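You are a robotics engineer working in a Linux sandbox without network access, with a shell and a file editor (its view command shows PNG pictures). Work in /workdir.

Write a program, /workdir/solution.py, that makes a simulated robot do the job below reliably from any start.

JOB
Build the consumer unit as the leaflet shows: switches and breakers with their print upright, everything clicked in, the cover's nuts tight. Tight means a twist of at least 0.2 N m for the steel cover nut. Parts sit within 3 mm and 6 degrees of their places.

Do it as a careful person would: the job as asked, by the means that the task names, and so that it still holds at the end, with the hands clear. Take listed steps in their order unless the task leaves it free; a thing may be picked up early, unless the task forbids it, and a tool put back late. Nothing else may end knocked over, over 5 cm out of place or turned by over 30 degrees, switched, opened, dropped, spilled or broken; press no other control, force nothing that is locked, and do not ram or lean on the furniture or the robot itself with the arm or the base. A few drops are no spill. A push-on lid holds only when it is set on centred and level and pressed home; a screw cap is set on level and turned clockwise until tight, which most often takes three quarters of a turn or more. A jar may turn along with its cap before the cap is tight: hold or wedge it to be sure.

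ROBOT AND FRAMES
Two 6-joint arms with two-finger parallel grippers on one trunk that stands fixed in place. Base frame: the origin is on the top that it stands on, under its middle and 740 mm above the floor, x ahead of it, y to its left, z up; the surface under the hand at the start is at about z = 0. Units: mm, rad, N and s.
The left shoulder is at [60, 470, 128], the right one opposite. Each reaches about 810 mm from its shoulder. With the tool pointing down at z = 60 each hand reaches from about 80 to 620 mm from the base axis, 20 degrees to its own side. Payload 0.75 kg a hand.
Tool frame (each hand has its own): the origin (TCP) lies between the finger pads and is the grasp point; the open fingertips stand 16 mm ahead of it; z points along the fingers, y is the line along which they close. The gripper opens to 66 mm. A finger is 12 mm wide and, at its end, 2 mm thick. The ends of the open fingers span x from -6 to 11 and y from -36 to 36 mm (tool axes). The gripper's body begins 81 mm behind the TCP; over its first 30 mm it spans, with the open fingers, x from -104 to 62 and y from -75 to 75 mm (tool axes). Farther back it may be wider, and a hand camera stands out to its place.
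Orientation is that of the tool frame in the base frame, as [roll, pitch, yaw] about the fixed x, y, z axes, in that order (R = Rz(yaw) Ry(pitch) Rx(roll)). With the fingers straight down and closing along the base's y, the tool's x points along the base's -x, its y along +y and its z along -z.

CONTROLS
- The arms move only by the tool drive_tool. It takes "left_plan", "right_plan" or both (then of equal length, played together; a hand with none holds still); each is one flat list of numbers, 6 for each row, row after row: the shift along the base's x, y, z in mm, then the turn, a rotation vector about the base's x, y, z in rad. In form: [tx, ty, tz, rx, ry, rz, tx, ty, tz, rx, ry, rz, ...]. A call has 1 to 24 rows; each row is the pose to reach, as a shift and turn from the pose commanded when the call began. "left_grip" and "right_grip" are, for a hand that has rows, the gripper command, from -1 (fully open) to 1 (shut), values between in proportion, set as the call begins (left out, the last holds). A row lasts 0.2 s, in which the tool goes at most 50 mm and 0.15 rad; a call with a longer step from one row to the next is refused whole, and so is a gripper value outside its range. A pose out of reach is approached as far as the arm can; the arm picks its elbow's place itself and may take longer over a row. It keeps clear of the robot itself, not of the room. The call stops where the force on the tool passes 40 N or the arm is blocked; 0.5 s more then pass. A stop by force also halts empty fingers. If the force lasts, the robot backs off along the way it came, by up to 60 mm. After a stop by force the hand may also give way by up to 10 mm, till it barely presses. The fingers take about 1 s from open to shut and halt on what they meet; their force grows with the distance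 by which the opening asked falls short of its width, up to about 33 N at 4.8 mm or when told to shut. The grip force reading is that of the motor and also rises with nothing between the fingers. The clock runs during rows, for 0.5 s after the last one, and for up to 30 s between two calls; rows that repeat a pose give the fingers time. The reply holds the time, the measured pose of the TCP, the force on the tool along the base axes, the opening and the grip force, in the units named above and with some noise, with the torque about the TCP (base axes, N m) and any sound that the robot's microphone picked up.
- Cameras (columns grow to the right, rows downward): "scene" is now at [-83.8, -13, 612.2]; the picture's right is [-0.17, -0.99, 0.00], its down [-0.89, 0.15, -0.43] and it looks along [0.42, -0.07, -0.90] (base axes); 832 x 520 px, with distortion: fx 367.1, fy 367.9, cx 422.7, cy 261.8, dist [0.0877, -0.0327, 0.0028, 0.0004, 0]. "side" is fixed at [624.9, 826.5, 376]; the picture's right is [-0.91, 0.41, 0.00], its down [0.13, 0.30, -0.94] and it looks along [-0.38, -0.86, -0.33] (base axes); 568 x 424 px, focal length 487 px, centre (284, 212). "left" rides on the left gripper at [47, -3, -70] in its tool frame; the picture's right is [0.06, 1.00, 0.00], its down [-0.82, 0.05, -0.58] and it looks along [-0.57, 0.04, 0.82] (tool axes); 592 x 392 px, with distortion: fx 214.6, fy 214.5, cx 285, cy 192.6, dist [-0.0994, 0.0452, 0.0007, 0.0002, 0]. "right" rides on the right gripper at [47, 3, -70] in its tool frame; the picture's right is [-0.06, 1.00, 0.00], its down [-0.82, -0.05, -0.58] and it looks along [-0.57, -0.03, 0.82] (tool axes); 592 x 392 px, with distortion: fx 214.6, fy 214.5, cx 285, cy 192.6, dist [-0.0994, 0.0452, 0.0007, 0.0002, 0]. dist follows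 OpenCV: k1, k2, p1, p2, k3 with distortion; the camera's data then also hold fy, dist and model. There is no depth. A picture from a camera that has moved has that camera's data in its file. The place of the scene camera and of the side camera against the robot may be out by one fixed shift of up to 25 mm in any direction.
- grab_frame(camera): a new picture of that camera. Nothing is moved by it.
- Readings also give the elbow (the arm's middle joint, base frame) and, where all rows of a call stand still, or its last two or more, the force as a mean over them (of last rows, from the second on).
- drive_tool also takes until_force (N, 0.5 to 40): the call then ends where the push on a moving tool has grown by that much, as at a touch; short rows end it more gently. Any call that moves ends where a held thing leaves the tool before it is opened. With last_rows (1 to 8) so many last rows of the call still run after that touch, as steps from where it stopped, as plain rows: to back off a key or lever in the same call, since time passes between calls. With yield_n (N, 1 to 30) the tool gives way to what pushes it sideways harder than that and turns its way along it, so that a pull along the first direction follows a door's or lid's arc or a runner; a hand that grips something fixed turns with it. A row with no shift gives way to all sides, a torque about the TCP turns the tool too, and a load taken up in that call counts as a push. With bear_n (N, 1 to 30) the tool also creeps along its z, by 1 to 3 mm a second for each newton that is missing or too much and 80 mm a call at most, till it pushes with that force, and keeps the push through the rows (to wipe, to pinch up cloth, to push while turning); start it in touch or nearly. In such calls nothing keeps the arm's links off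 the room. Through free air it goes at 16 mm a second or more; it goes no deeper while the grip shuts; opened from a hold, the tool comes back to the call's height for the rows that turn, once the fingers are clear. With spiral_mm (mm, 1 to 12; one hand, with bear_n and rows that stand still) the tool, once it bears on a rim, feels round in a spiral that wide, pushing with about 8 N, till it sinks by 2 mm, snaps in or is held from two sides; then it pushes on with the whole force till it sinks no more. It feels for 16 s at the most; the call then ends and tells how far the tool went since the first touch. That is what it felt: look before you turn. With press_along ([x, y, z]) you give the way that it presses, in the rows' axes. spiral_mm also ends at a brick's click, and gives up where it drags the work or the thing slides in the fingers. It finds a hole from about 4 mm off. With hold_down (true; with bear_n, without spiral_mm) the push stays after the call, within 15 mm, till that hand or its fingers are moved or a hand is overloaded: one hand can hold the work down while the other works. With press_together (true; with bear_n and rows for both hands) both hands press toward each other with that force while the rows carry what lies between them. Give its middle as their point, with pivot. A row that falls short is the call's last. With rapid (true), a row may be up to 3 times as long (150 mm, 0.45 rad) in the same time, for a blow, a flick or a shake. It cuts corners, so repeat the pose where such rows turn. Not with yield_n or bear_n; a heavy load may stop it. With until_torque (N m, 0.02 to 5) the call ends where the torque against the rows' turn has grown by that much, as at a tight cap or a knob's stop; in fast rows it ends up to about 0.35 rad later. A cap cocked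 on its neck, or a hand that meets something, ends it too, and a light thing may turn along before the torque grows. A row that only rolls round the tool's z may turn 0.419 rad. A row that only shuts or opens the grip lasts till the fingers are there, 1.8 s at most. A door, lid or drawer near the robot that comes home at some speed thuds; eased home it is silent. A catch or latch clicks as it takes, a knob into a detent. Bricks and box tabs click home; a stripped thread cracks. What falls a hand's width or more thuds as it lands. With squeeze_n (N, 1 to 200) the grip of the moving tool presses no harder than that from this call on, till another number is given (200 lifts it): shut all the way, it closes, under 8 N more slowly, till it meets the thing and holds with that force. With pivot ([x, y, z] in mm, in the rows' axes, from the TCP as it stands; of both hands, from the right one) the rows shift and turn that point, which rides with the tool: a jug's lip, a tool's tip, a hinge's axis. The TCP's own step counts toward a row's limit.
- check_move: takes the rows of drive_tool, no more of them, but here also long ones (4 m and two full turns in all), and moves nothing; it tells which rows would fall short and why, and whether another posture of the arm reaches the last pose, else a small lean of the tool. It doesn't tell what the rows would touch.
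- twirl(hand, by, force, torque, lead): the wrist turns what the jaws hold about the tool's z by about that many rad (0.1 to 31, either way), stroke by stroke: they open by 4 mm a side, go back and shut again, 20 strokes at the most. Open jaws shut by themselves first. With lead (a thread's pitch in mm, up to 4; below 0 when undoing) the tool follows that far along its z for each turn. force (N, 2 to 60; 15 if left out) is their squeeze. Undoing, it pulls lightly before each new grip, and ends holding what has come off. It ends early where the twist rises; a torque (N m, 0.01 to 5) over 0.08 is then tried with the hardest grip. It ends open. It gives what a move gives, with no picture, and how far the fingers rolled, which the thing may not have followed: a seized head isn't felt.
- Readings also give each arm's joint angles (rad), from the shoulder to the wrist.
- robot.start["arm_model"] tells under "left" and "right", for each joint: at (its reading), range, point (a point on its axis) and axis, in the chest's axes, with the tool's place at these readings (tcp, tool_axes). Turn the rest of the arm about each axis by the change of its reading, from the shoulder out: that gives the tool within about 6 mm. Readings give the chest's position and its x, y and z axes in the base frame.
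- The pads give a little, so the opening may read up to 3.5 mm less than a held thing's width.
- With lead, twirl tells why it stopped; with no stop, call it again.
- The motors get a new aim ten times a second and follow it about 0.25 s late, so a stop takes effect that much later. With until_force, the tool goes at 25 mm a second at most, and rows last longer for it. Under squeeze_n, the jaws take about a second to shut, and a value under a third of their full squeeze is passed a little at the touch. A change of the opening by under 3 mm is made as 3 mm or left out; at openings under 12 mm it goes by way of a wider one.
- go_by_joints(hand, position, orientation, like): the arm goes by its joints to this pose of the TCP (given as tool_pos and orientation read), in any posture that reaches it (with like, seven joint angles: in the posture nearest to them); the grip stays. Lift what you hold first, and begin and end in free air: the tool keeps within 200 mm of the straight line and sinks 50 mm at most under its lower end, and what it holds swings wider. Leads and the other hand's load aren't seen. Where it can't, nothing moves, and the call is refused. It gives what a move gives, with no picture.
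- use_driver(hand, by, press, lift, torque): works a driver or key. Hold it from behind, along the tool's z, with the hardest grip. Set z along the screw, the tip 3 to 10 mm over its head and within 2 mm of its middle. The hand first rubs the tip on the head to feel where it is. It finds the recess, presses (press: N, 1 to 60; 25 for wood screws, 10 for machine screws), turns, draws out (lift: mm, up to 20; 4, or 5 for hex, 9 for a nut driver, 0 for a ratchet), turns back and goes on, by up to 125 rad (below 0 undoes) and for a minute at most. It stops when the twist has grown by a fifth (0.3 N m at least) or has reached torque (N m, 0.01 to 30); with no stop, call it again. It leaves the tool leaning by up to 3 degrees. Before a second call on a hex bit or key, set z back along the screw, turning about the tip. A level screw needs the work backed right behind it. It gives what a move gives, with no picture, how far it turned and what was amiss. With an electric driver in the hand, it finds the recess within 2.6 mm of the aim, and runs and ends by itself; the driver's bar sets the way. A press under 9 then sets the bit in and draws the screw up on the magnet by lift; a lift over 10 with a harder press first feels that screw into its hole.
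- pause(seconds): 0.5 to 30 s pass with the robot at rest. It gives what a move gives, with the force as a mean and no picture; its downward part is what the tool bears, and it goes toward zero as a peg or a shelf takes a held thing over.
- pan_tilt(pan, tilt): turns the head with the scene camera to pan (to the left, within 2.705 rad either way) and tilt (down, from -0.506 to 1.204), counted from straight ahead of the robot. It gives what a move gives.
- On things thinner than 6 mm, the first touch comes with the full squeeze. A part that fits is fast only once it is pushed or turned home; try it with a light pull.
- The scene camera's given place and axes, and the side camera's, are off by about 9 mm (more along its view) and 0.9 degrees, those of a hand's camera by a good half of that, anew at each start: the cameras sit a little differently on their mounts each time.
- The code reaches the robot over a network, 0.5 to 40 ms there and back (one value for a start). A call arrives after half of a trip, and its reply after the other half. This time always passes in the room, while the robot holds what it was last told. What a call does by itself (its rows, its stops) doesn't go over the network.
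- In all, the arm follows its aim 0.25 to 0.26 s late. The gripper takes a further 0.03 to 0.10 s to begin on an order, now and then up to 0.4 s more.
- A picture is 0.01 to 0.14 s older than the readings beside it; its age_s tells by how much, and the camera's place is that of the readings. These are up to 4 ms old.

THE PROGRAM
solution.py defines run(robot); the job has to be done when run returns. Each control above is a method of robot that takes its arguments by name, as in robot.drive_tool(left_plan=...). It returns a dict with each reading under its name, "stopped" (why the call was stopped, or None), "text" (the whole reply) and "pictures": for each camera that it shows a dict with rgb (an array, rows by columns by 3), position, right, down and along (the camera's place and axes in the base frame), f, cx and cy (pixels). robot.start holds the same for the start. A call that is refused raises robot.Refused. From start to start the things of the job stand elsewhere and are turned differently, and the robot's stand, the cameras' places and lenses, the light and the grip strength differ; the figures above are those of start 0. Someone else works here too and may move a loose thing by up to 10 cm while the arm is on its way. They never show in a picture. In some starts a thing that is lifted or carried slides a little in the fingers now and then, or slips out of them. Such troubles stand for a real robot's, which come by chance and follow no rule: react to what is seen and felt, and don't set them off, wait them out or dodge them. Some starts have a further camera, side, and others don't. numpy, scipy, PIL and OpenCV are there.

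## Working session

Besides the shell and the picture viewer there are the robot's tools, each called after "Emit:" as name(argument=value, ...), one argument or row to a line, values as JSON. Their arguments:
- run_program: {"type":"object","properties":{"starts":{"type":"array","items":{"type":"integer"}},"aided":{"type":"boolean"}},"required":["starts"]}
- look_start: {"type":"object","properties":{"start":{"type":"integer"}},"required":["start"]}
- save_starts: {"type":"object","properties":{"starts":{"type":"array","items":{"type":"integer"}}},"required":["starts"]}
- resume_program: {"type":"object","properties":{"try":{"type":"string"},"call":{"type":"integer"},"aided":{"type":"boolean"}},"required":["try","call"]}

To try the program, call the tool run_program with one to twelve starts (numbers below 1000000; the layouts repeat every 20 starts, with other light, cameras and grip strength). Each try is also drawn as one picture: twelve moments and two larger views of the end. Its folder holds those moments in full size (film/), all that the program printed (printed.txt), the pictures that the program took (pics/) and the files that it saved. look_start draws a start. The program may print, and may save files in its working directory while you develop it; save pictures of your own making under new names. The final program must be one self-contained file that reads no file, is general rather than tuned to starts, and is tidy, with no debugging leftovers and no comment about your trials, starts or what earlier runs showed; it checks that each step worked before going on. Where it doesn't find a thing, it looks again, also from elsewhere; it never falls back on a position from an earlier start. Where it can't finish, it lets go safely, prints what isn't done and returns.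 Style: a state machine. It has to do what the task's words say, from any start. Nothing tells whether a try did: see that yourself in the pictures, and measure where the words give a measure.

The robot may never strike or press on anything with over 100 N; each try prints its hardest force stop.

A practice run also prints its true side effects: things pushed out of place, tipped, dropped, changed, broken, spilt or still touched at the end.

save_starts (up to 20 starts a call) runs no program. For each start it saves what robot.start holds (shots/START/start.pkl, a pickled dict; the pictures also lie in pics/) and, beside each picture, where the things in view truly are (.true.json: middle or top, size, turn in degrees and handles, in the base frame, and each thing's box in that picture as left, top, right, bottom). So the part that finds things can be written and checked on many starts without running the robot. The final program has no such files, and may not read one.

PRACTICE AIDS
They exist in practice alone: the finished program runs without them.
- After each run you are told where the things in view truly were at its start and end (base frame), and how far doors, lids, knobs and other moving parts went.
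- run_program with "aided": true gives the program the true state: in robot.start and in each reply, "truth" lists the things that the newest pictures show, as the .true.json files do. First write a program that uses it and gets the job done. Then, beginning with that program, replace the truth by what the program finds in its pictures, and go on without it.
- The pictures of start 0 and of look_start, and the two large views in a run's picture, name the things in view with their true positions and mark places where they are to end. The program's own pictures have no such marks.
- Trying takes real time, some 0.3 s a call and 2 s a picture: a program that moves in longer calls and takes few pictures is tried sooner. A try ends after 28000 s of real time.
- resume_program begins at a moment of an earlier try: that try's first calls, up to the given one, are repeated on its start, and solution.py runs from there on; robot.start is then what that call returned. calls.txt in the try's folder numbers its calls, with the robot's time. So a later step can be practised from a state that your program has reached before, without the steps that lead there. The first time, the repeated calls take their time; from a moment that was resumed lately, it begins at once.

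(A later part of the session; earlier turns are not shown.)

```bash
cd /workdir; cat src/j_job.py
```

```text
# ---------------------------------------------------------------- the job

HEAD_AIMS = ((0.0, 1.0), (0.3, 0.95), (-0.3, 0.95))
SWEEP = np.array([(x, y, 0) for y in (0, 230, -230, 420, -420) for x in (380, 200, 550)])
PRESSES = (20, 28, 35, 46)
WRIST_ANGLES = np.linspace(-2.78, 2.78, 33)
NUT_OPENING, NUT_PITCH, TIGHT = 32.5, 1.0, 0.42
PATIENCE = 130


class Job:
    """The state machine: each state is a method that does one thing and returns the next state.

    spent counts the states that the step at hand has gone through, and reopened the times that a
    built-in part has been pressed again. reviewed holds the parts inspected since the last search.
    """

    def __init__(self, robot):
        self.scene = Scene()
        self.rig = Rig(robot, self.scene)
        self.part = self.in_the_way = self.move = self.stroke = None
        self.seating = self.tight = False
        self.last_seen = TABLE.mean(0)
        self.spent, self.reopened, self.reviewed = collections.Counter(), collections.Counter(), set()

    def run(self):
        state = self.prepare
        while state:
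            self.spent[state.__name__] += 1
            if self.spent.total() > PATIENCE or self.spent['prepare'] > 6 or self.spent['search'] > 6:
                state = self.give_up
            try:
                state = state()
            except (Setback, np.linalg.LinAlgError) as setback:
                print(f'Setback at {self.rig.time:.0f} s: {setback}')
                state = self.recover

    @property
    def wanted(self):
        return self.scene.steps[0][0]

    @property
    def holder(self):
        return next((arm for arm in self.rig.arms if arm.held), None)

    @property
    def clicked(self):
        """Whether the part is at its seat and was heard to click in."""
        return self.seating and self.part.kind.entry.clicks and self.rig.heard_click

    @property
    def on_stud(self):
        """Whether the part is a nut that no hand carries and that may have caught the thread."""
        return self.part.kind is NUT and not self.holder and self.is_in(self.part)

    @property
    def stays(self):
        """Whether the part must not be lifted."""
        return self.on_stud or self.part in self.reopened

    # Finding things

    def prepare(self):
        """Clears the head's view, and finds the mat, the base and the parts in it."""
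        scene = self.scene
        for arm in self.rig.arms:
            arm.jump(arm.home)
        view = self.rig.overview(HEAD_AIMS[(self.spent['prepare'] - 1) % len(HEAD_AIMS)])
        if not scene.bench and (sighting := view.find_bench()):
            scene.bench = view.adopt(sighting)
        if not scene.bench or not (sighting := next(view.find([BASE], TABLE.mean(0), 620), None)):
            return self.prepare
        scene.base = view.adopt(sighting)
        view.take_stock(TABLE.mean(0), 620, False)
        return self.choose

    def calibrate(self):
        """Lets a hand find its fingers and the base, which ties its camera and its arm to the rest."""
        arm, base = next(arm for arm in self.rig.arms if not arm.calibrated), self.scene.base
        for distance in (190, 150, 220):
            self.rig.aim_at(base.middle - 30 * UP, distance, [arm])
            if self.rig.look(arm).track(base):
                arm.calibrated = True
                return self.choose
        raise Setback(f'the {arm.side} hand does not see the base')

    def survey(self):
        """Looks from the head for what has been moved, or is still missing."""
        scene = self.scene
        if self.spent['recover'] > 1:
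            self.rig.park()
        view = self.rig.overview()
        for thing in scene.things:
            if not thing.parent and (view.surface(thing).match < 0.7 or thing is scene.base and self.spent['recover']):
                view.follow_up(thing)
        view.take_stock(TABLE.mean(0), 620, True)
        return self.plan if self.holder else self.choose

    def choose(self):
        """Takes a part for the next step, leaving its like to the last seat of that kind; else one that may be it."""
        scene = self.scene
        if not all(arm.calibrated for arm in self.rig.arms):
            return self.calibrate
        self.in_the_way = None
        parts = [part for part in scene.parts if part.kind is self.wanted] or [
            part for part in scene.parts if part.kind in FAMILY[self.wanted] and part not in self.reviewed
            and (scene.missing(part.kind) < 0 or self.spent['search'] > 1)]
        if all(part.misses > 1 + self.spent['search'] for part in parts):
            return self.search
        seats = [scene.base.pose @ seat for kind, seat in scene.steps if kind is self.wanted]
        self.part = min(parts, key=lambda part: (not self.is_in(part), part.misses // 2,
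                                                 part.middle @ (seats[-1] - seats[0])[:3, 3]))
        return self.plan if self.part.parent else self.inspect

    def search(self):
        """Looks for a missing part, in turn from the head and with the hands all over the table."""
        kind, scene, rig = self.wanted, self.scene, self.rig
        self.reviewed.clear()
        if self.spent['search'] % 2:
            rig.park()
            rig.overview().take_stock(TABLE.mean(0), 620, True)
            return self.choose
        seat, missing = scene.base.pose @ scene.steps[0][1], scene.missing(kind)
        view = rig.look(rig.aim_at(seat[:3, 3], 130, rig.arms))
        view.follow_up(scene.base)
        sighting = Sighting(view, kind, shifted(seat, 3 * UP), spread(5, 10), view.placed(), tries=3)
        if sighting.good and sighting.fit.match > 0.8:
            scene.parts.append(view.adopt(sighting))
        for spot in [np.append(self.last_seen[:2], 0), *sorted(SWEEP, key=lambda spot: norm(spot[:2] - self.last_seen[:2]))]:
            if scene.missing(kind) < missing:
                break
            rig.look(rig.aim_at(spot, 160, rig.arms)).take_stock(spot, 170, True)
        return self.choose

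    def inspect(self):
        """Has a close look at the part and at what stands round it, and more looks if that leaves doubt."""
        part, scene = self.part, self.scene
        arm = self.rig.aim_at(part.middle, 65 + 0.7 * part.kind.shape.radius, self.rig.arms,
                              functools.partial(scene.blindness, part))
        view, eye = self.rig.look(arm), arm.camera.pose[:3, 3]
        part.vantages.append(eye)
        self.reviewed.add(part)
        if not view.find_again(part, 20) and not view.find_again(part, 130):
            if len(part.vantages) % 2:
                return self.inspect
            self.lose(part)
            return self.choose
        for other in scene.things:
            if other is not part and norm(other.middle - part.middle) < 70 + other.kind.shape.radius:
                view.follow_up(other)
        if part.untold(eye) > 0.12 and len(part.vantages) % 3:
            return self.inspect
        return self.plan

    def lose(self, part):
        self.last_seen = part.middle
        self.scene.parts.remove(part)

    # Moving a part

    def next_move(self, seat):
        setbacks = self.spent['recover'] + self.part.misses // 2 + self.spent['set_down'] // 4
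        for least in (1.0, -1.5):
            if move := Planner(self.scene, self.rig.arms, self.part, seat, least, setbacks, self.stays).next_move():
                return move
        return None

    def plan(self):
        """Finds the next move toward the seat; for a wrong part in the hand, or one in the way, toward a free spot."""
        part = self.part
        if part.kind is not self.wanted and not self.holder and part is not self.in_the_way:
            return self.choose
        self.move = self.next_move(self.scene.steps[0][1] if part.kind is self.wanted else None)
        if self.move:
            return getattr(self, self.move.action)
        if self.holder or self.stays or part is self.in_the_way:
            raise Setback(f'no way was found to move the {part.kind.name}')
        return self.make_room

    def make_room(self):
        """Turns to one of the nearest neighbours of a part that can't be gripped."""
        beads = apply(self.part.pose, self.part.kind.beads)
        gaps = {other: other.kind.shape.distance(apply(inverse(other.pose), beads)).min()
                for other in self.scene.parts if other is not self.part}
        near = sorted((other for other in gaps if gaps[other] < 50), key=gaps.get)
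        if not near or self.spent['make_room'] % 3 == 1:
            raise Setback(f'no way was found to move the {self.part.kind.name}')
        self.part = self.in_the_way = near[self.spent['make_room'] // 3 % len(near)]
        return self.inspect

    def pick(self):
        (_, arm, grip, station, _), part, rig = self.move, self.part, self.rig
        part.local = part.local @ inverse(part.pose) @ station.at
        rig.travel(arm, station.empty.path[-1])
        if self.on_stud:
            return self.regrip
        part.misses += 1
        if not self.spot(arm) and not self.stays:
            return self.inspect
        station = Station(rig.room(arm, part), arm.side, part.kind, part.pose, grip, station.least - 1, not self.stays)
        if np.isinf(station.cost) or self.on_stud:
            return self.plan
        self.grasp(arm, grip, station.opening)
        if self.stays or self.is_in(part) and np.isfinite(grip.seating):
            self.move, self.seating = self.move._replace(station=station), True
            return self.regrip if part.kind is NUT else self.press
        arm.follow(np.vstack([arm.q, station.laden.path[1:]]), 12)
        self.watch(arm)
        return self.plan

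    def spot(self, arm):
        """Measures the part from a hand, with the base if it is in there, and tells whether it showed."""
        view = self.rig.look(arm)
        if self.scene.over_base(self.part.kind, self.part.pose):
            self.scene.base.loosen(spread((1, 1, 0), (0, 0, 0.4)))
            view.track(self.scene.base, NUDGE)
        return view.track(self.part, spread(4, 8) if self.part.parent else NUDGE)

    def grasp(self, arm, grip, opening):
        """Brings the open fingers round the part, under the camera's eye, and shuts them."""
        part, tool = self.part, grip.tool
        before = shifted(tool, -(reach_in(part.kind, tool) + 4) * tool[:3, 2])
        arm.jaws(opening)
        arm.glide([part.pose @ before])
        if not self.rig.look(arm).track(part, NUDGE):
            raise Setback(f'the {part.kind.name} is not where it was')
        arm.align(arm.tool, part.pose @ before, sizes((2.5, 1.5, 4), 2.5), 3)
        arm.glide([part.pose @ shifted(tool, -3 * tool[:3, 2])])
        self.rig.look(arm).track(part, NUDGE)
        arm.align(arm.tool, part.pose @ tool, sizes((1.0, 1.2, 1.3), 1.5))
        arm.jaws(0)
        if not -4.5 < arm.opening - grip.width < 3:
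            raise Setback(f'the fingers shut to {arm.opening} mm on the {part.kind.name}')
        held = inverse(arm.tool.pose) @ part.pose
        held = pose(rot_between(held[:3, :3] @ tool[:3, 1], Y)) @ shifted(held, -Y * apply(held, tool[:3, 3])[1])
        self.rig.other(arm).held = None
        part.put(held, spread((1.5, 0.5, 1.5), (1.5, 4, 1.5)), arm.tool)
        arm.held, arm.grip, part.misses = part, grip, 0

    def watch(self, arm):
        """Checks that the part is still in the fingers, measures how it sits there, and returns the view."""
        part, view = arm.held, self.rig.look(arm)
        about_tips = lever(part.local[:3, 3] - TIP)
        part.loosen(about_tips @ spread((0.5, 0.1, 0.5), (0.3, 1.5, 0.3)) @ about_tips.T)
        if arm.emptied:
            raise Setback(f'the {part.kind.name} has left the fingers')
        seen = any(view.track(part, about_tips @ spread((5, 0.5, 5), (3, swing, 3)) @ about_tips.T) for swing in (10, 30))
        part.misses = 0 if seen else part.misses + 1
        return view

    def let_go(self, arm, opening):
        """Opens the fingers and draws them off the part."""
        part = self.part
        arm.held = None
        arm.jaws(opening)
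        way = Exit(self.rig.room(arm, part), arm.side, part.kind, part.pose, arm.tool.pose, arm.opening, False)
        if way.path is None:
            arm.glide([shifted(arm.tool.pose, -40 * arm.tool.pose[:3, 2])])
        else:
            arm.follow(way.path, 12)

    def set_down(self):
        (_, arm, _, station, _), part, at = self.move, self.part, self.move.station.at
        self.rig.travel(arm, station.laden.path[-1])
        self.watch(arm)
        if self.has_slid():
            return self.plan
        arm.glide([shifted(at, 6 * UP) @ inverse(part.local)])
        arm.align(part, shifted(at, 6 * UP), sizes((5, 5, 3), (1.5, 1.5, 180)), 3)
        if arm.lower(part, shifted(at, -2 * UP)) > 7:
            raise Setback(f'the {part.kind.name} does not come down')
        part.put(*self.scene.laid(part.kind, at[:3, :3], part.middle, 3, 4))
        self.in_the_way = None
        self.let_go(arm, station.opening)
        return self.plan if self.rig.look(arm).track(part, NUDGE) else self.inspect

    def has_slid(self):
        """Whether the part sits so differently in the fingers that the planned move no longer holds."""
        return (np.abs(difference(inverse(self.part.local), self.move.grip.tool)) > sizes(4, 6)).any()

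    def hand_over(self):
        giver, (_, taker, grip, _, _), part, rig = self.move.arm, self.move.taker, self.part, self.rig
        rig.travel(giver, joints_for(giver.side, self.move.station.tool))
        self.watch(giver)
        station = Station(rig.room(taker, part), taker.side, part.kind, part.pose, grip, 1.0, lifts=False)
        if np.isinf(station.cost):
            raise Setback(f'the {taker.side} hand has no room to take the {part.kind.name}')
        rig.travel(taker, station.empty.path[-1])
        if not rig.look(taker).track(part, spread(4, 8)):
            raise Setback(f'the {taker.side} hand does not see the {part.kind.name}')
        self.grasp(taker, grip, station.opening)
        self.let_go(giver, giver.grip.width + 12)
        self.watch(taker)
        return self.plan

    # Building it in

    def seat_of(self, part):
        """The pose in the base, among those that look the same, at which a part would be seated."""
        seats, local = self.scene.steps[0][1] @ part.kind.same, inverse(self.scene.base.pose) @ part.pose
        return seats[(seats[:, :3, :3] * local[:3, :3]).sum((1, 2)).argmax()]

    def off_seat(self, part):
        """The step from its seat to where a part is, in the base's axes."""
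        step = difference(inverse(self.scene.base.pose) @ part.pose, self.seat_of(part))
        return step * (1, 1, 1, 1, 1, not part.kind.round)

    def is_in(self, part):
        """Whether a part is inside what guides it to its seat."""
        step, limits = self.off_seat(part), sizes((4, 4, 99), 7) * (2 if part.kind.round else 1)
        return part.kind is self.wanted and step[2] < part.kind.entry.inside and (np.abs(step) < limits).all()

    def over_seat(self, offset):
        """The held part's pose at an offset from its seat."""
        return self.scene.base.pose @ shifted(self.seat_of(self.part), offset + X * self.part.kind.entry.aside)

    def find_seat(self, arm):
        """Measures the held part and the base in one picture, and returns the view."""
        base, view = self.scene.base, self.watch(arm)
        base.loosen(spread((0.3, 0.3, 0), (0, 0, 0.1)))
        if not view.track(base, NUDGE):
            raise Setback('the base is not where it was')
        if self.part.misses > 1:
            arm.grip = arm.grip._replace(seating=np.inf)
        if self.part.misses:
            raise Setback(f'the {self.part.kind.name} is not made out in the fingers')
        return view

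    def seat(self):
        """Brings the part over its seat, making sure once more that it is the right one and the right way round."""
        arm, part = self.move.arm, self.part
        self.rig.travel(arm, self.move.station.laden.path[-1])
        view = self.find_seat(arm)
        if part.kind.flips:
            known = view.sight(part)
            best = view.best_way_round(view.sight(part, in_doubt=True), part)
            if best.good and best.rank > known.rank + 0.15 * abs(known.rank):
                part.kind, part.local = best.kind, inverse(arm.tool.pose) @ best.pose
                arm.grip = arm.grip._replace(tool=inverse(part.local))
                return self.plan
        if self.has_slid():
            return self.plan
        aside, low = 6 * X * (part.kind in MODULES), part.kind.entry.meets + 6
        heights = (max(self.off_seat(part)[2] - 10, low + 5), low)
        arm.glide([self.over_seat(aside + height * UP) @ inverse(part.local) for height in heights])
        self.seating, self.rig.heard_click = True, False
        return self.insert

    def insert(self):
        """Lines the part up just above what guides it in and lowers it; each new attempt aims a little differently."""
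        arm, part, attempt = self.move.arm, self.part, self.spent['insert'] - 1
        entry, stray = part.kind.entry, rot_z(2.4 * attempt) @ Y * min(attempt, 1)
        for _ in range(3):
            self.find_seat(arm)
            before = arm.linkage.q
            arm.align(part, self.over_seat(stray + (entry.meets + 3) * UP), entry.tolerance)
            if norm(arm.linkage.q - before) < 0.02:
                break
        if entry.meets < 10 or arm.lower(part, self.over_seat(stray + (entry.meets - 6) * UP)) < 4:
            arm.lower(part, self.over_seat(stray - 2.5 * UP))
        if self.clicked:
            return self.press
        self.find_seat(arm)
        if not self.is_in(part) or part.kind in MODULES and self.off_seat(part)[2] > 1.8 + 0.5 * attempt:
            return self.lift
        return self.regrip if part.kind is NUT else self.press

    def lift(self):
        """Lifts a part that did not go in, to try again; every third time it is gripped anew."""
        arm, part = self.move.arm, self.part
        arm.glide([shifted(arm.tool.pose, (part.kind.entry.meets + 4 - min(self.off_seat(part)[2], 4)) * UP)], 5, False)
        if self.spent['lift'] % 3 and np.isfinite(arm.actual_grip().seating):
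            return self.insert
        arm.grip = arm.grip._replace(seating=np.inf)
        raise Setback(f'the {part.kind.name} does not go into its seat')

    def press(self):
        """Presses the part home, harder and harder till it clicks or gives way to the side.

        One that should click and doesn't is in turn left there to be gripped anew, and lifted out.
        """
        arm, part = self.move.arm, self.part
        start, force = self.off_seat(part), 0
        for wanted in PRESSES if part.kind.entry.clicks else PRESSES[:1]:
            force += np.clip(wanted - arm.force[2], 0, 16) if force else wanted
            if self.clicked or arm.bear(force) or norm((self.off_seat(part) - start)[:2]) > 3:
                break
        arm.bear(2)
        return self.release if self.clicked or self.spent['press'] % 2 or not part.kind.entry.clicks else self.lift

    def regrip(self):
        """Leaves the nut on its stud, turns the wrist back above it, and takes it anew, square and well down."""
        arm, part, base = self.move.arm, self.part, self.scene.base
        arm.bear(0)
        arm.held, arm.grip = None, NUT.grips[0]
        part.put(shifted(self.seat_of(part), max(self.off_seat(part)[2], 0) * UP), spread((0.4, 0.4, 1.2), 1), base)
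        arm.jaws(NUT_OPENING)
        self.stroke = self.free_stroke(arm)
        arm.glide([self.round_nut(arm, 12)])
        arm.roll(self.stroke[0])
        if self.spot(arm) and not self.is_in(part):
            raise Setback('the nut is not on its stud')
        arm.align(arm.tool, self.round_nut(arm, 12), sizes((1.8, 1.8, 9), (3, 3, 180)), 2)
        arm.glide([self.round_nut(arm, 0)])
        arm.align(arm.tool, self.round_nut(arm, 0), sizes((1, 1, 1.1), (1.5, 1.5, 180)), 4)
        arm.jaws(0)
        if not arm.emptied:
            return self.tighten
        if self.off_seat(part)[2] > 1.5:
            part.local = self.seat_of(part)
        else:
            part.put(part.pose, spread(3, 3))
        raise Setback('the fingers have missed the nut')

    def round_nut(self, arm, above):
        """The tool's pose, turned as it is but square to the stud, with the fingers round the nut or that far above."""
        seat, tool = self.scene.base.pose @ self.seat_of(self.part), arm.tool.pose
        height = self.off_seat(self.part)[2] + arm.grip.tool[2, 3] + above
        return pose(rot_between(tool[:3, 2], -seat[:3, 2]) @ tool[:3, :3], apply(seat, height * UP))

    def free_stroke(self, arm):
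        """The wrist's first and last angle at which the fingers can open round the nut and keep off the switches."""
        path = np.tile(joints_for(arm.side, self.round_nut(arm, 0)), (len(WRIST_ANGLES), 1))
        path[:, 5] = WRIST_ANGLES
        gaps = self.rig.room(arm, self.part).clearance(*beads_at(arm.side, path, arm.beads()))
        return WRIST_ANGLES[gaps > min(3.5, np.median(gaps) - 0.1)][[0, -1]]

    def tighten(self):
        """Gives the nut a stroke, a slow one if it is nearly down; the wrist's torque tells when it is tight.

        A nut that goes round and round is taken to be upside down, and lifted off.
        """
        arm, part, down = self.move.arm, self.part, self.off_seat(self.part)[2] < 3
        arm.bear(3.5)
        for angle in (self.stroke.mean(), self.stroke[1]):
            if (arm.roll(angle, 0.12 if down else 0.4, until_torque=0.2) or arm.twist > 0.3) and arm.wring(TIGHT):
                self.tight = down
                return self.release
            if arm.emptied:
                raise Setback('the fingers have slipped off the nut')
        part.local = shifted(part.local, -NUT_PITCH * np.ptp(self.stroke) / (2 * pi) * UP)
        if self.spent['tighten'] % 18:
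            return self.regrip
        part.put(inverse(arm.tool.pose) @ part.pose @ NUT.flips[0], spread(1.5, 2), arm.tool)
        arm.held, arm.grip = part, Grip(inverse(part.local), arm.grip.width, np.inf)
        raise Setback('the nut does not catch the thread')

    def release(self):
        part, seat = self.part, self.seat_of(self.part)
        part.put(seat, spread(2, 3), self.scene.base)
        self.let_go(self.move.arm, NUT_OPENING - 2.5 if part.kind is NUT else self.move.station.opening)
        return self.check

    def check(self):
        """Makes sure that the part has clicked in or is screwed down or, unless it should click, is seen in its seat."""
        part = self.part
        seen = self.spot(self.move.arm) and (np.abs(self.off_seat(part)) < sizes((3, 3, 3.5), 6)).all()
        if not (self.clicked or self.tight or part in self.reopened or seen and not part.kind.entry.clicks):
            raise Setback(f'the {part.kind.name} is not home')
        return self.tick_off

    def tick_off(self):
        """Ends a step. While a latch that has popped is still undone, the parts near where it was heard are pressed again."""
        scene, rig = self.scene, self.rig
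        scene.build_in(self.part)
        self.spent.clear()
        self.reviewed.clear()
        self.part, self.seating, self.tight, rig.heard_click = None, False, False, False
        for part in scene.parts:
            part.vantages.clear()
        latched = [part for part in scene.built if part.kind.entry.clicks]
        if rig.latches < len(latched) and self.reopened.total() < 6:
            self.part = min(latched, key=lambda part: 25 * self.reopened[part] + norm(rig.popped_at - part.middle[:2], axis=1).min())
            self.reopened[self.part] += 1
            scene.reopen(self.part)
            return self.plan
        return self.survey if scene.steps else self.finish

    # When things go wrong, and at the end

    def recover(self):
        """Gets the hands clear, so that the step can be taken up again from what is seen."""
        if not self.scene.base:
            return self.prepare
        done = self.clicked or self.tight or self.part in self.reopened
        if done and self.holder:
            return self.release
        if self.part and self.part.parent is self.scene.base and not self.stays:
            self.part.put(self.part.pose, spread(3, 3))
        if arm := self.holder:
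            arm.jaws(0)
            if arm.emptied:
                arm.held = None
                self.lose(self.part)
        for arm in sorted(self.rig.arms, key=lambda arm: bool(arm.held)):
            self.rig.withdraw(arm)
        self.seating = False
        return self.tick_off if done else self.survey

    def give_up(self):
        """Sets down what a hand holds, and tells what is not done."""
        for _ in range(3):
            with contextlib.suppress(Setback):
                if self.holder:
                    self.rig.withdraw(self.holder)
                    self.move = self.next_move(None)
                    if self.move:
                        getattr(self, self.move.action)()
        with contextlib.suppress(Setback):
            if arm := self.holder:
                arm.lower(arm.held, arm.held.kind.resting(arm.held.pose[:3, :3], arm.held.middle, 0))
                self.let_go(arm, OPEN)
        print('Not done:', ', '.join(kind.name for kind, _ in self.scene.steps))
        return self.finish()

    def finish(self):
        if self.rig.latches < sum(part.kind.entry.clicks for part in self.scene.built):
            print('Not done: a part has come out of its latch')
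        with contextlib.suppress(Setback):
            if self.scene.base:
                self.rig.park()
        return None


def run(robot):
    Job(robot).run()
```

```bash
cd /workdir; cat src/i_arm.py
```

```text
# ---------------------------------------------------------------- driving the arms

STIFFNESS = np.array([43, 265, 227, 78, 37, 10.4])
RUB, RUB_PER_LOAD = np.array([4.5, 3.5, 2.5, 5, 3.7, 6.7]) / 1000, np.array([0, 1.5, 2.2, 0, 0, 0]) / 1000
AIM_NOISE = 0.0025
WOBBLE = spread(1.2, 0.35)
SUBSETS = np.array(list(itertools.product((0, 1), repeat=6)))


class Setback(Exception):
    """Something did not go as it should."""


class Lag:
    """How far an arm's joints trail their aims, by their load and by friction; learnt as they move."""

    def __init__(self):
        self.gains = np.tile([0.0, 1.0, 1.0], (6, 1))
        self.doubt = np.tile(np.diag([0.002, 0.2, 0.3]) ** 2, (6, 1, 1))

    @staticmethod
    def terms(loads, way):
        return np.column_stack([np.ones(6), -0.75 * loads / STIFFNESS, (RUB + RUB_PER_LOAD * np.abs(loads)) * way])

    def at(self, loads, way):
        return (self.terms(loads, way) * self.gains).sum(1)

    def learn(self, loads, way, lag):
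        terms, surprise = self.terms(loads, way), np.clip(lag - self.at(loads, way), -0.01, 0.01)
        for j in np.flatnonzero(np.abs(way) > 0.9):
            self.doubt[j] += np.diag([0.0003, 0.005, 0.02]) ** 2
            across = self.doubt[j] @ terms[j]
            gain = across / (terms[j] @ across + AIM_NOISE ** 2)
            self.gains[j] += gain * surprise[j]
            self.doubt[j] -= np.outer(gain, across)


class Arm:
    """An arm with its gripper and camera. Its joint angles q are those that give the tool's true pose.

    It is adrift after a stop, which leaves it unclear what it was last told.
    """

    def __init__(self, rig, side):
        belief, start = rig.scene.belief, rig.robot.start
        self.rig, self.side, self.lag = rig, side, Lag()
        self.held = self.grip = self.commanded = None
        self.calibrated = self.shut = self.adrift = False
        self.linkage = Linkage(belief, side)
        self.wobble = Frame(belief, np.eye(4), WOBBLE, self.linkage)
        self.tool = Frame(belief, np.eye(4), spread(1.2, 0.35), self.wobble)
        self.read(start)
        mount = inverse(self.reading) @ camera_pose(start['pictures'][side])
        into = lever(np.zeros(3), mount[:3, :3])
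        self.camera = Camera(belief, side, mount, into @ spread((5, 5, 9), 0.5) @ into.T, self.tool)
        self.home = joints_for(side, pose(pointing(0), SHOULDERS[side] * (5, 1, 1.8)))

    @property
    def q(self):
        return joints_for(self.side, self.tool.pose)

    @property
    def emptied(self):
        """Whether the fingers have shut farther than the grip on the part allows."""
        return self.opening < self.grip.width - 5

    def read(self, reply):
        self.opening, self.force = reply[f'{self.side}_gripper_width'], np.array(reply[f'{self.side}_force'])
        self.reading = pose(Rotation.from_euler('xyz', reply[f'{self.side}_orientation']).as_matrix(),
                            reply[f'{self.side}_tool_pos'])
        self.twist = -self.reading[:3, 2] @ reply[f'{self.side}_ft_torque']
        q = joints_for(self.side, self.reading)
        moved = norm(q - self.linkage.q)
        self.linkage.read(q)
        if moved > 0.005:
            kept = math.exp(-moved / 2)
            self.wobble.local = blend(np.eye(4), self.wobble.local, kept)
            self.wobble.belief.fade(self.wobble, kept, WOBBLE * (1 - kept ** 2) + spread(0.15, 0.05))

    def beads(self):
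        hand = hand_beads(round(self.opening))
        return np.vstack([hand, carried(self.held.kind, self.held.local)]) if self.held else hand

    def shapes(self):
        posture = self.linkage.posture
        return [(HAND_SHAPE, self.tool.pose), (fingers(self.opening), self.tool.pose),
                (FOREARM_SHAPE, pose(posture.forearm, posture.elbow)),
                (UPPER_ARM_SHAPE, pose(posture.upper_arm, posture.shoulder))]

    def actual_grip(self):
        """The grip as the part truly sits in the fingers; it won't do for seating if the part has slid far."""
        tool = inverse(self.held.local)
        slid = norm(apply(tool, TIP) - apply(self.grip.tool, TIP)) > 9 or tool[2, 2] > -0.62
        return Grip(tool, self.grip.width, np.inf if slid else self.grip.seating)

    def send(self, poses, turn=0.145, **options):
        """Commands the tool's readings through poses, a row each, and tells why it stopped short if it did."""
        rows, last = [], self.commanded
        for T in poses:
            step = difference(T, last)
            count = math.ceil(max(norm(step[:3]) / 49, norm(step[3:]) / turn, 0.5))
            rows, last = rows + [nudged(last, step * (i + 1) / count) for i in range(count)], T
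        while rows:
            plan = [difference(T, self.commanded) for T in rows[:24]]
            plan = list(itertools.takewhile(lambda row: norm(row[3:]) < 2.85, plan))
            reply = self.rig.call('drive_tool', **{f'{self.side}_plan': np.ravel(plan).tolist()}, **options)
            if reply['stopped']:
                self.commanded, self.adrift = Posture(self.side, self.resting_aim()).tool, True
                return reply['stopped']
            self.commanded, rows = rows[len(plan) - 1], rows[len(plan):]
        return None

    def resting_aim(self, way=0.0):
        """The aim that keeps the joints where they stand."""
        return self.linkage.q + self.lag.at(self.linkage.loads, way)

    def moor(self):
        """Settles what the arm was last told, if a stop has left that unclear."""
        if self.adrift:
            with contextlib.suppress(Setback):
                self.jump(joints_for(self.side, self.commanded))

    def drive(self, readings, ways, free=True):
        """Drives the joints through readings, aiming past them by their lag."""
        self.moor()
        aims = [q + self.lag.at(Posture(self.side, q).loads(), way) for q, way in zip(readings, ways)]
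        if stopped := self.send(Posture(self.side, aims + aims[-1:]).tool):
            raise Setback(f'the {self.side} arm stopped: {stopped}')
        if free and not self.adrift:
            if norm(difference(Posture(self.side, readings[-1]).tool, self.reading)[:3]) > 14:
                raise Setback(f'the {self.side} arm is held up')
            self.lag.learn(self.linkage.loads, ways[-1], aims[-1] - self.linkage.q)

    def readings_for(self, tools):
        q = joints_for(self.side, tools @ inverse(self.wobble.local @ self.tool.local))
        return q - [self.linkage.offsets(Posture(self.side, row).loads()) for row in q]

    def jump(self, q):
        """Goes straight to joint readings, which also settles what the arm was last told."""
        T, sign = Posture(self.side, q).tool, -np.sign(SHOULDERS[self.side][1])
        self.rig.call('go_by_joints', hand=self.side, position=T[:3, 3].tolist(),
                      orientation=Rotation.from_matrix(T[:3, :3]).as_euler('xyz').tolist(),
                      like=np.insert(q * (sign, 1, 1, sign, 1, sign), 2, 0).tolist())
        self.commanded, self.adrift = T, False

    def follow(self, path, pace, free=True):
        """Follows joint angles at a pace in mm a row, given for each of them, easing in and out."""
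        lengths = norm(np.diff(path, axis=0) * levers(self.side, path), axis=1)
        steps = np.array([difference(B, A) for A, B in itertools.pairwise(Posture(self.side, path).tool)])
        time = np.append(0, np.cumsum(1e-6 + np.max([lengths / np.broadcast_to(pace, len(path))[1:],
                                                     norm(steps[:, :3], axis=1) / 43, norm(steps[:, 3:], axis=1) / 0.13], 0)))
        shares = np.cumsum([0.5] + [1] * max(0, math.ceil(time[-1] - 1.12)) + [0.5, 0.12])
        rows = np.column_stack([np.interp(shares / shares[-1] * time[-1], time, q) for q in path.T])
        readings = self.readings_for(Posture(self.side, rows).tool)
        steps = np.diff([self.linkage.q, *readings], axis=0)
        steps[-1] += steps[-2]
        self.drive(readings, np.clip(steps / 0.002, -1, 1), free)

    def glide(self, goals, pace=12, free=True):
        """Moves the tool along straight lines to one pose after another."""
        line = [self.tool.pose]
        for goal in goals:
            line += [blend(line[-1], goal, share) for share in np.linspace(0, 1, 9)[1:]]
        path = joints_for(self.side, np.array(line))
        if leeway(path).min() < min(-0.15, leeway(path[0]) - 0.05):
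            raise Setback(f'the {self.side} arm can not go there')
        self.follow(path, pace, free)

    def align(self, frame, goal, tolerance, tries=6):
        """Nudges a frame that rides on the tool to a pose, by the fewest joints that will do."""
        weights = lever(np.zeros(3), goal[:3, :3].T) / tolerance[:, None]
        for _ in range(tries):
            error = weights @ difference(goal, frame.pose)
            if np.abs(error).max() < 1:
                break
            slopes = weights @ self.linkage.posture.jacobian(frame.pose[:3, 3]) * SUBSETS[1:, None]
            steps = np.linalg.solve(slopes.transpose(0, 2, 1) @ slopes + 100 * np.eye(6), (error @ slopes)[..., None])
            left = ((error - (slopes @ steps)[..., 0]) ** 2).sum(1) + (slopes ** 2).sum((1, 2)) * AIM_NOISE ** 2 / 2
            if left.min() > 0.75 * error @ error:
                break
            step = steps[left.argmin(), :, 0]
            self.drive([self.linkage.q + step], [np.sign(step)])
        return np.abs(weights @ difference(goal, frame.pose)).max()

    def lower(self, frame, goal):
        """Lowers a frame that rides on the tool to a pose till it rests on something, and tells how far short it is."""
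        above = difference(frame.pose, goal)[2]
        for height in np.linspace(above, 0, math.ceil(above / 7) + 1)[1:]:
            for _ in range(2):
                self.glide([shifted(goal, height * UP) @ inverse(frame.local)], 4, False)
                if (above := difference(frame.pose, goal)[2]) < height + 4:
                    break
            else:
                break
        return above

    def bear(self, force):
        """Aims the joints, from where they stand, so that they push what the fingers hold down with a force."""
        self.moor()
        point = self.held.middle if self.held else apply(self.tool.pose, TIP * Z)
        torques = -force * self.linkage.posture.jacobian(point)[2] / 1000
        aims = self.resting_aim(0.5 * np.tanh(torques / 0.3)) + torques / STIFFNESS
        return self.send([blend(self.commanded, Posture(self.side, aims).tool, share) for share in (0.5, 1, 1)])

    def roll(self, to, pace=0.4, **options):
        """Turns the wrist alone to an angle, and tells why it stopped short if it did."""
        start = joints_for(self.side, self.commanded)[5]
        angles = np.linspace(0, to - start, math.ceil(abs(to - start) / pace) + 1)[1:]
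        return self.send([self.commanded @ pose(rot_z(angle)) for angle in angles], 0.41, **options)

    def wring(self, twist):
        """Turns the wrist on in small steps till its torque reads that much, and tells whether it came to that."""
        for _ in range(10):
            step = min((twist - self.twist) / STIFFNESS[5], 0.05) + 0.015
            self.roll(min(joints_for(self.side, self.commanded)[5] + step, 3.05))
            if self.twist > twist or self.emptied:
                break
        return self.twist > twist and not self.emptied

    def jaws(self, opening):
        self.shut = opening == 0
        self.send([self.commanded], **{f'{self.side}_grip': 1 - 2 * min(opening, OPEN) / OPEN})


class Rig:
    """The robot's controls, with what they tell kept up to date.

    latches counts those that were heard to click in, less those that popped out again with the hands at popped_at.
    """

    def __init__(self, robot, scene):
        self.robot, self.scene, self.time = robot, scene, 0.0
        self.heard_click, self.latches, self.popped_at = False, 0, None
        self.arms = [Arm(self, side) for side in SHOULDERS]
        self.head = Camera(scene.belief, 'scene', np.eye(4), spread(16, 1))

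    def call(self, control, **arguments):
        try:
            reply = getattr(self.robot, control)(**arguments)
        except self.robot.Refused as refusal:
            raise Setback(f'{control} was refused: {refusal}')
        if control != 'grab_frame':
            self.time = reply['t']
            for arm in self.arms:
                arm.read(reply)
        for sound in re.findall('snap|click|pop', ' '.join(re.findall('(?m)^heard:.*', reply['text']))):
            self.heard_click = sound != 'pop'
            self.latches += 1 if self.heard_click else -1
            if not self.heard_click:
                self.popped_at = np.array([arm.tool.pose[:2, 3] for arm in self.arms])
        return reply

    def other(self, arm):
        return self.arms[arm is self.arms[0]]

    def room(self, arm, without=None):
        """What an arm has to keep clear of."""
        other = self.other(arm)
        return Room.of(self.scene, without or arm.held).with_arm(Posture(other.side, other.q), other.opening)

    def travel(self, arm, goal):
        """Takes an arm to joint angles by a way that keeps clear, after the other arm has made room."""
        other = self.other(arm)
        if not other.held and goal is not arm.home and norm(other.q - other.home) > 0.2:
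            self.travel(other, other.home)
        room, beads = self.room(arm), arm.beads()
        corners = route(room, arm.side, arm.q, goal, beads)
        if corners is None:
            raise Setback(f'the {arm.side} arm finds no clear way')
        path = sampled(arm.side, corners, 14)
        arm.follow(path, np.clip(2 * room.clearance(*beads_at(arm.side, path, beads)) - 5, 12, 55))

    def park(self):
        for arm in self.arms:
            if norm(arm.q - arm.home) > 0.2:
                self.travel(arm, arm.home)

    def withdraw(self, arm):
        """Takes a hand away from whatever it is near: upward with its part, or backward without it if that sticks."""
        arm.moor()
        if arm.held and self.hemmed_in(arm):
            with contextlib.suppress(Setback):
                arm.glide([shifted(arm.tool.pose, 50 * UP)], 8, False)
            if arm.adrift:
                arm.held.put(arm.held.pose, spread(5, 5))
                arm.held = None
        if not arm.held:
            if arm.shut and arm.opening > 3:
                arm.jaws(arm.opening + 10)
            for way in [-arm.tool.pose[:3, 2], UP] * self.hemmed_in(arm):
                with contextlib.suppress(Setback):
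                    return arm.glide([shifted(arm.tool.pose, 50 * way)], 8, False)

    def hemmed_in(self, arm):
        return bool(self.room(arm).clearance(*beads_at(arm.side, arm.q[None], arm.beads()))[0] < 15)

    def aim_at(self, point, distance, arms, blindness=lambda eye: 0):
        """Points the handiest of these arms at a point, from a distance, and returns it."""
        tools = np.array([pose(R, point - R @ (-0.2 * distance, 0, distance)) for R in (
            pointing(facing, lean) for facing in np.arange(12) * pi / 6 for lean in (0, 0.3, 0.6, 0.9))])
        options = []
        for arm in arms:
            q = joints_for(arm.side, tools)
            costs = strain(arm.side, tools, MAT_TOP) + 0.15 * norm(q - arm.q, axis=1)
            options += [(cost + blindness((tool @ arm.camera.local)[:3, 3]), arm, goal)
                        for cost, tool, goal in zip(costs, tools, q) if np.isfinite(cost)]
        for _, arm, goal in sorted(options, key=lambda option: option[0]):
            if Room.of(self.scene, None).clearance(*beads_at(arm.side, goal[None], hand_beads(OPEN)))[0] > 22:
                self.travel(arm, goal)
                if arm.opening < OPEN - 3:
                    arm.jaws(OPEN)
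                return arm
        if distance > 300:
            raise Setback('no hand can look there')
        return self.aim_at(point, distance + 40, arms, blindness)

    def shoot(self, camera):
        return self.call('grab_frame', camera=camera.name)['pictures'][camera.name]

    def overview(self, aim=None):
        """A view from the head, after turning it to a pan and tilt if these are given."""
        if aim:
            self.call('pan_tilt', pan=aim[0], tilt=aim[1])
        shot, robot = self.shoot(self.head), [shape for arm in self.arms for shape in arm.shapes()]
        if aim:
            self.head.put(camera_pose(shot), spread(16, 1))
            view = View(self.scene, self.head, shot, robot)
            self.head.balance(view.picture.colours(view.over_table()))
        return View(self.scene, self.head, shot, robot)

    def look(self, arm):
        """A view from a hand; until it is calibrated, its fingers and its colour cast are found in it first."""
        shot, robot = self.shoot(arm.camera), self.other(arm).shapes()
        view = View(self.scene, arm.camera, shot, robot)
        if not arm.calibrated:
            fit = find_fingers(view.picture, arm.opening, inverse(arm.camera.local))
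            if fit.match > 0.6:
                view.take(arm.tool, fit)
            arm.camera.balance(view.picture.colours(view.over_table()))
            view = View(self.scene, arm.camera, shot, robot)
        into = inverse(arm.camera.local)
        view.picture.blank_out(view.picture.covered([apply(into, c) for c, _ in finger_solids(arm.opening)], 3))
        return view
```

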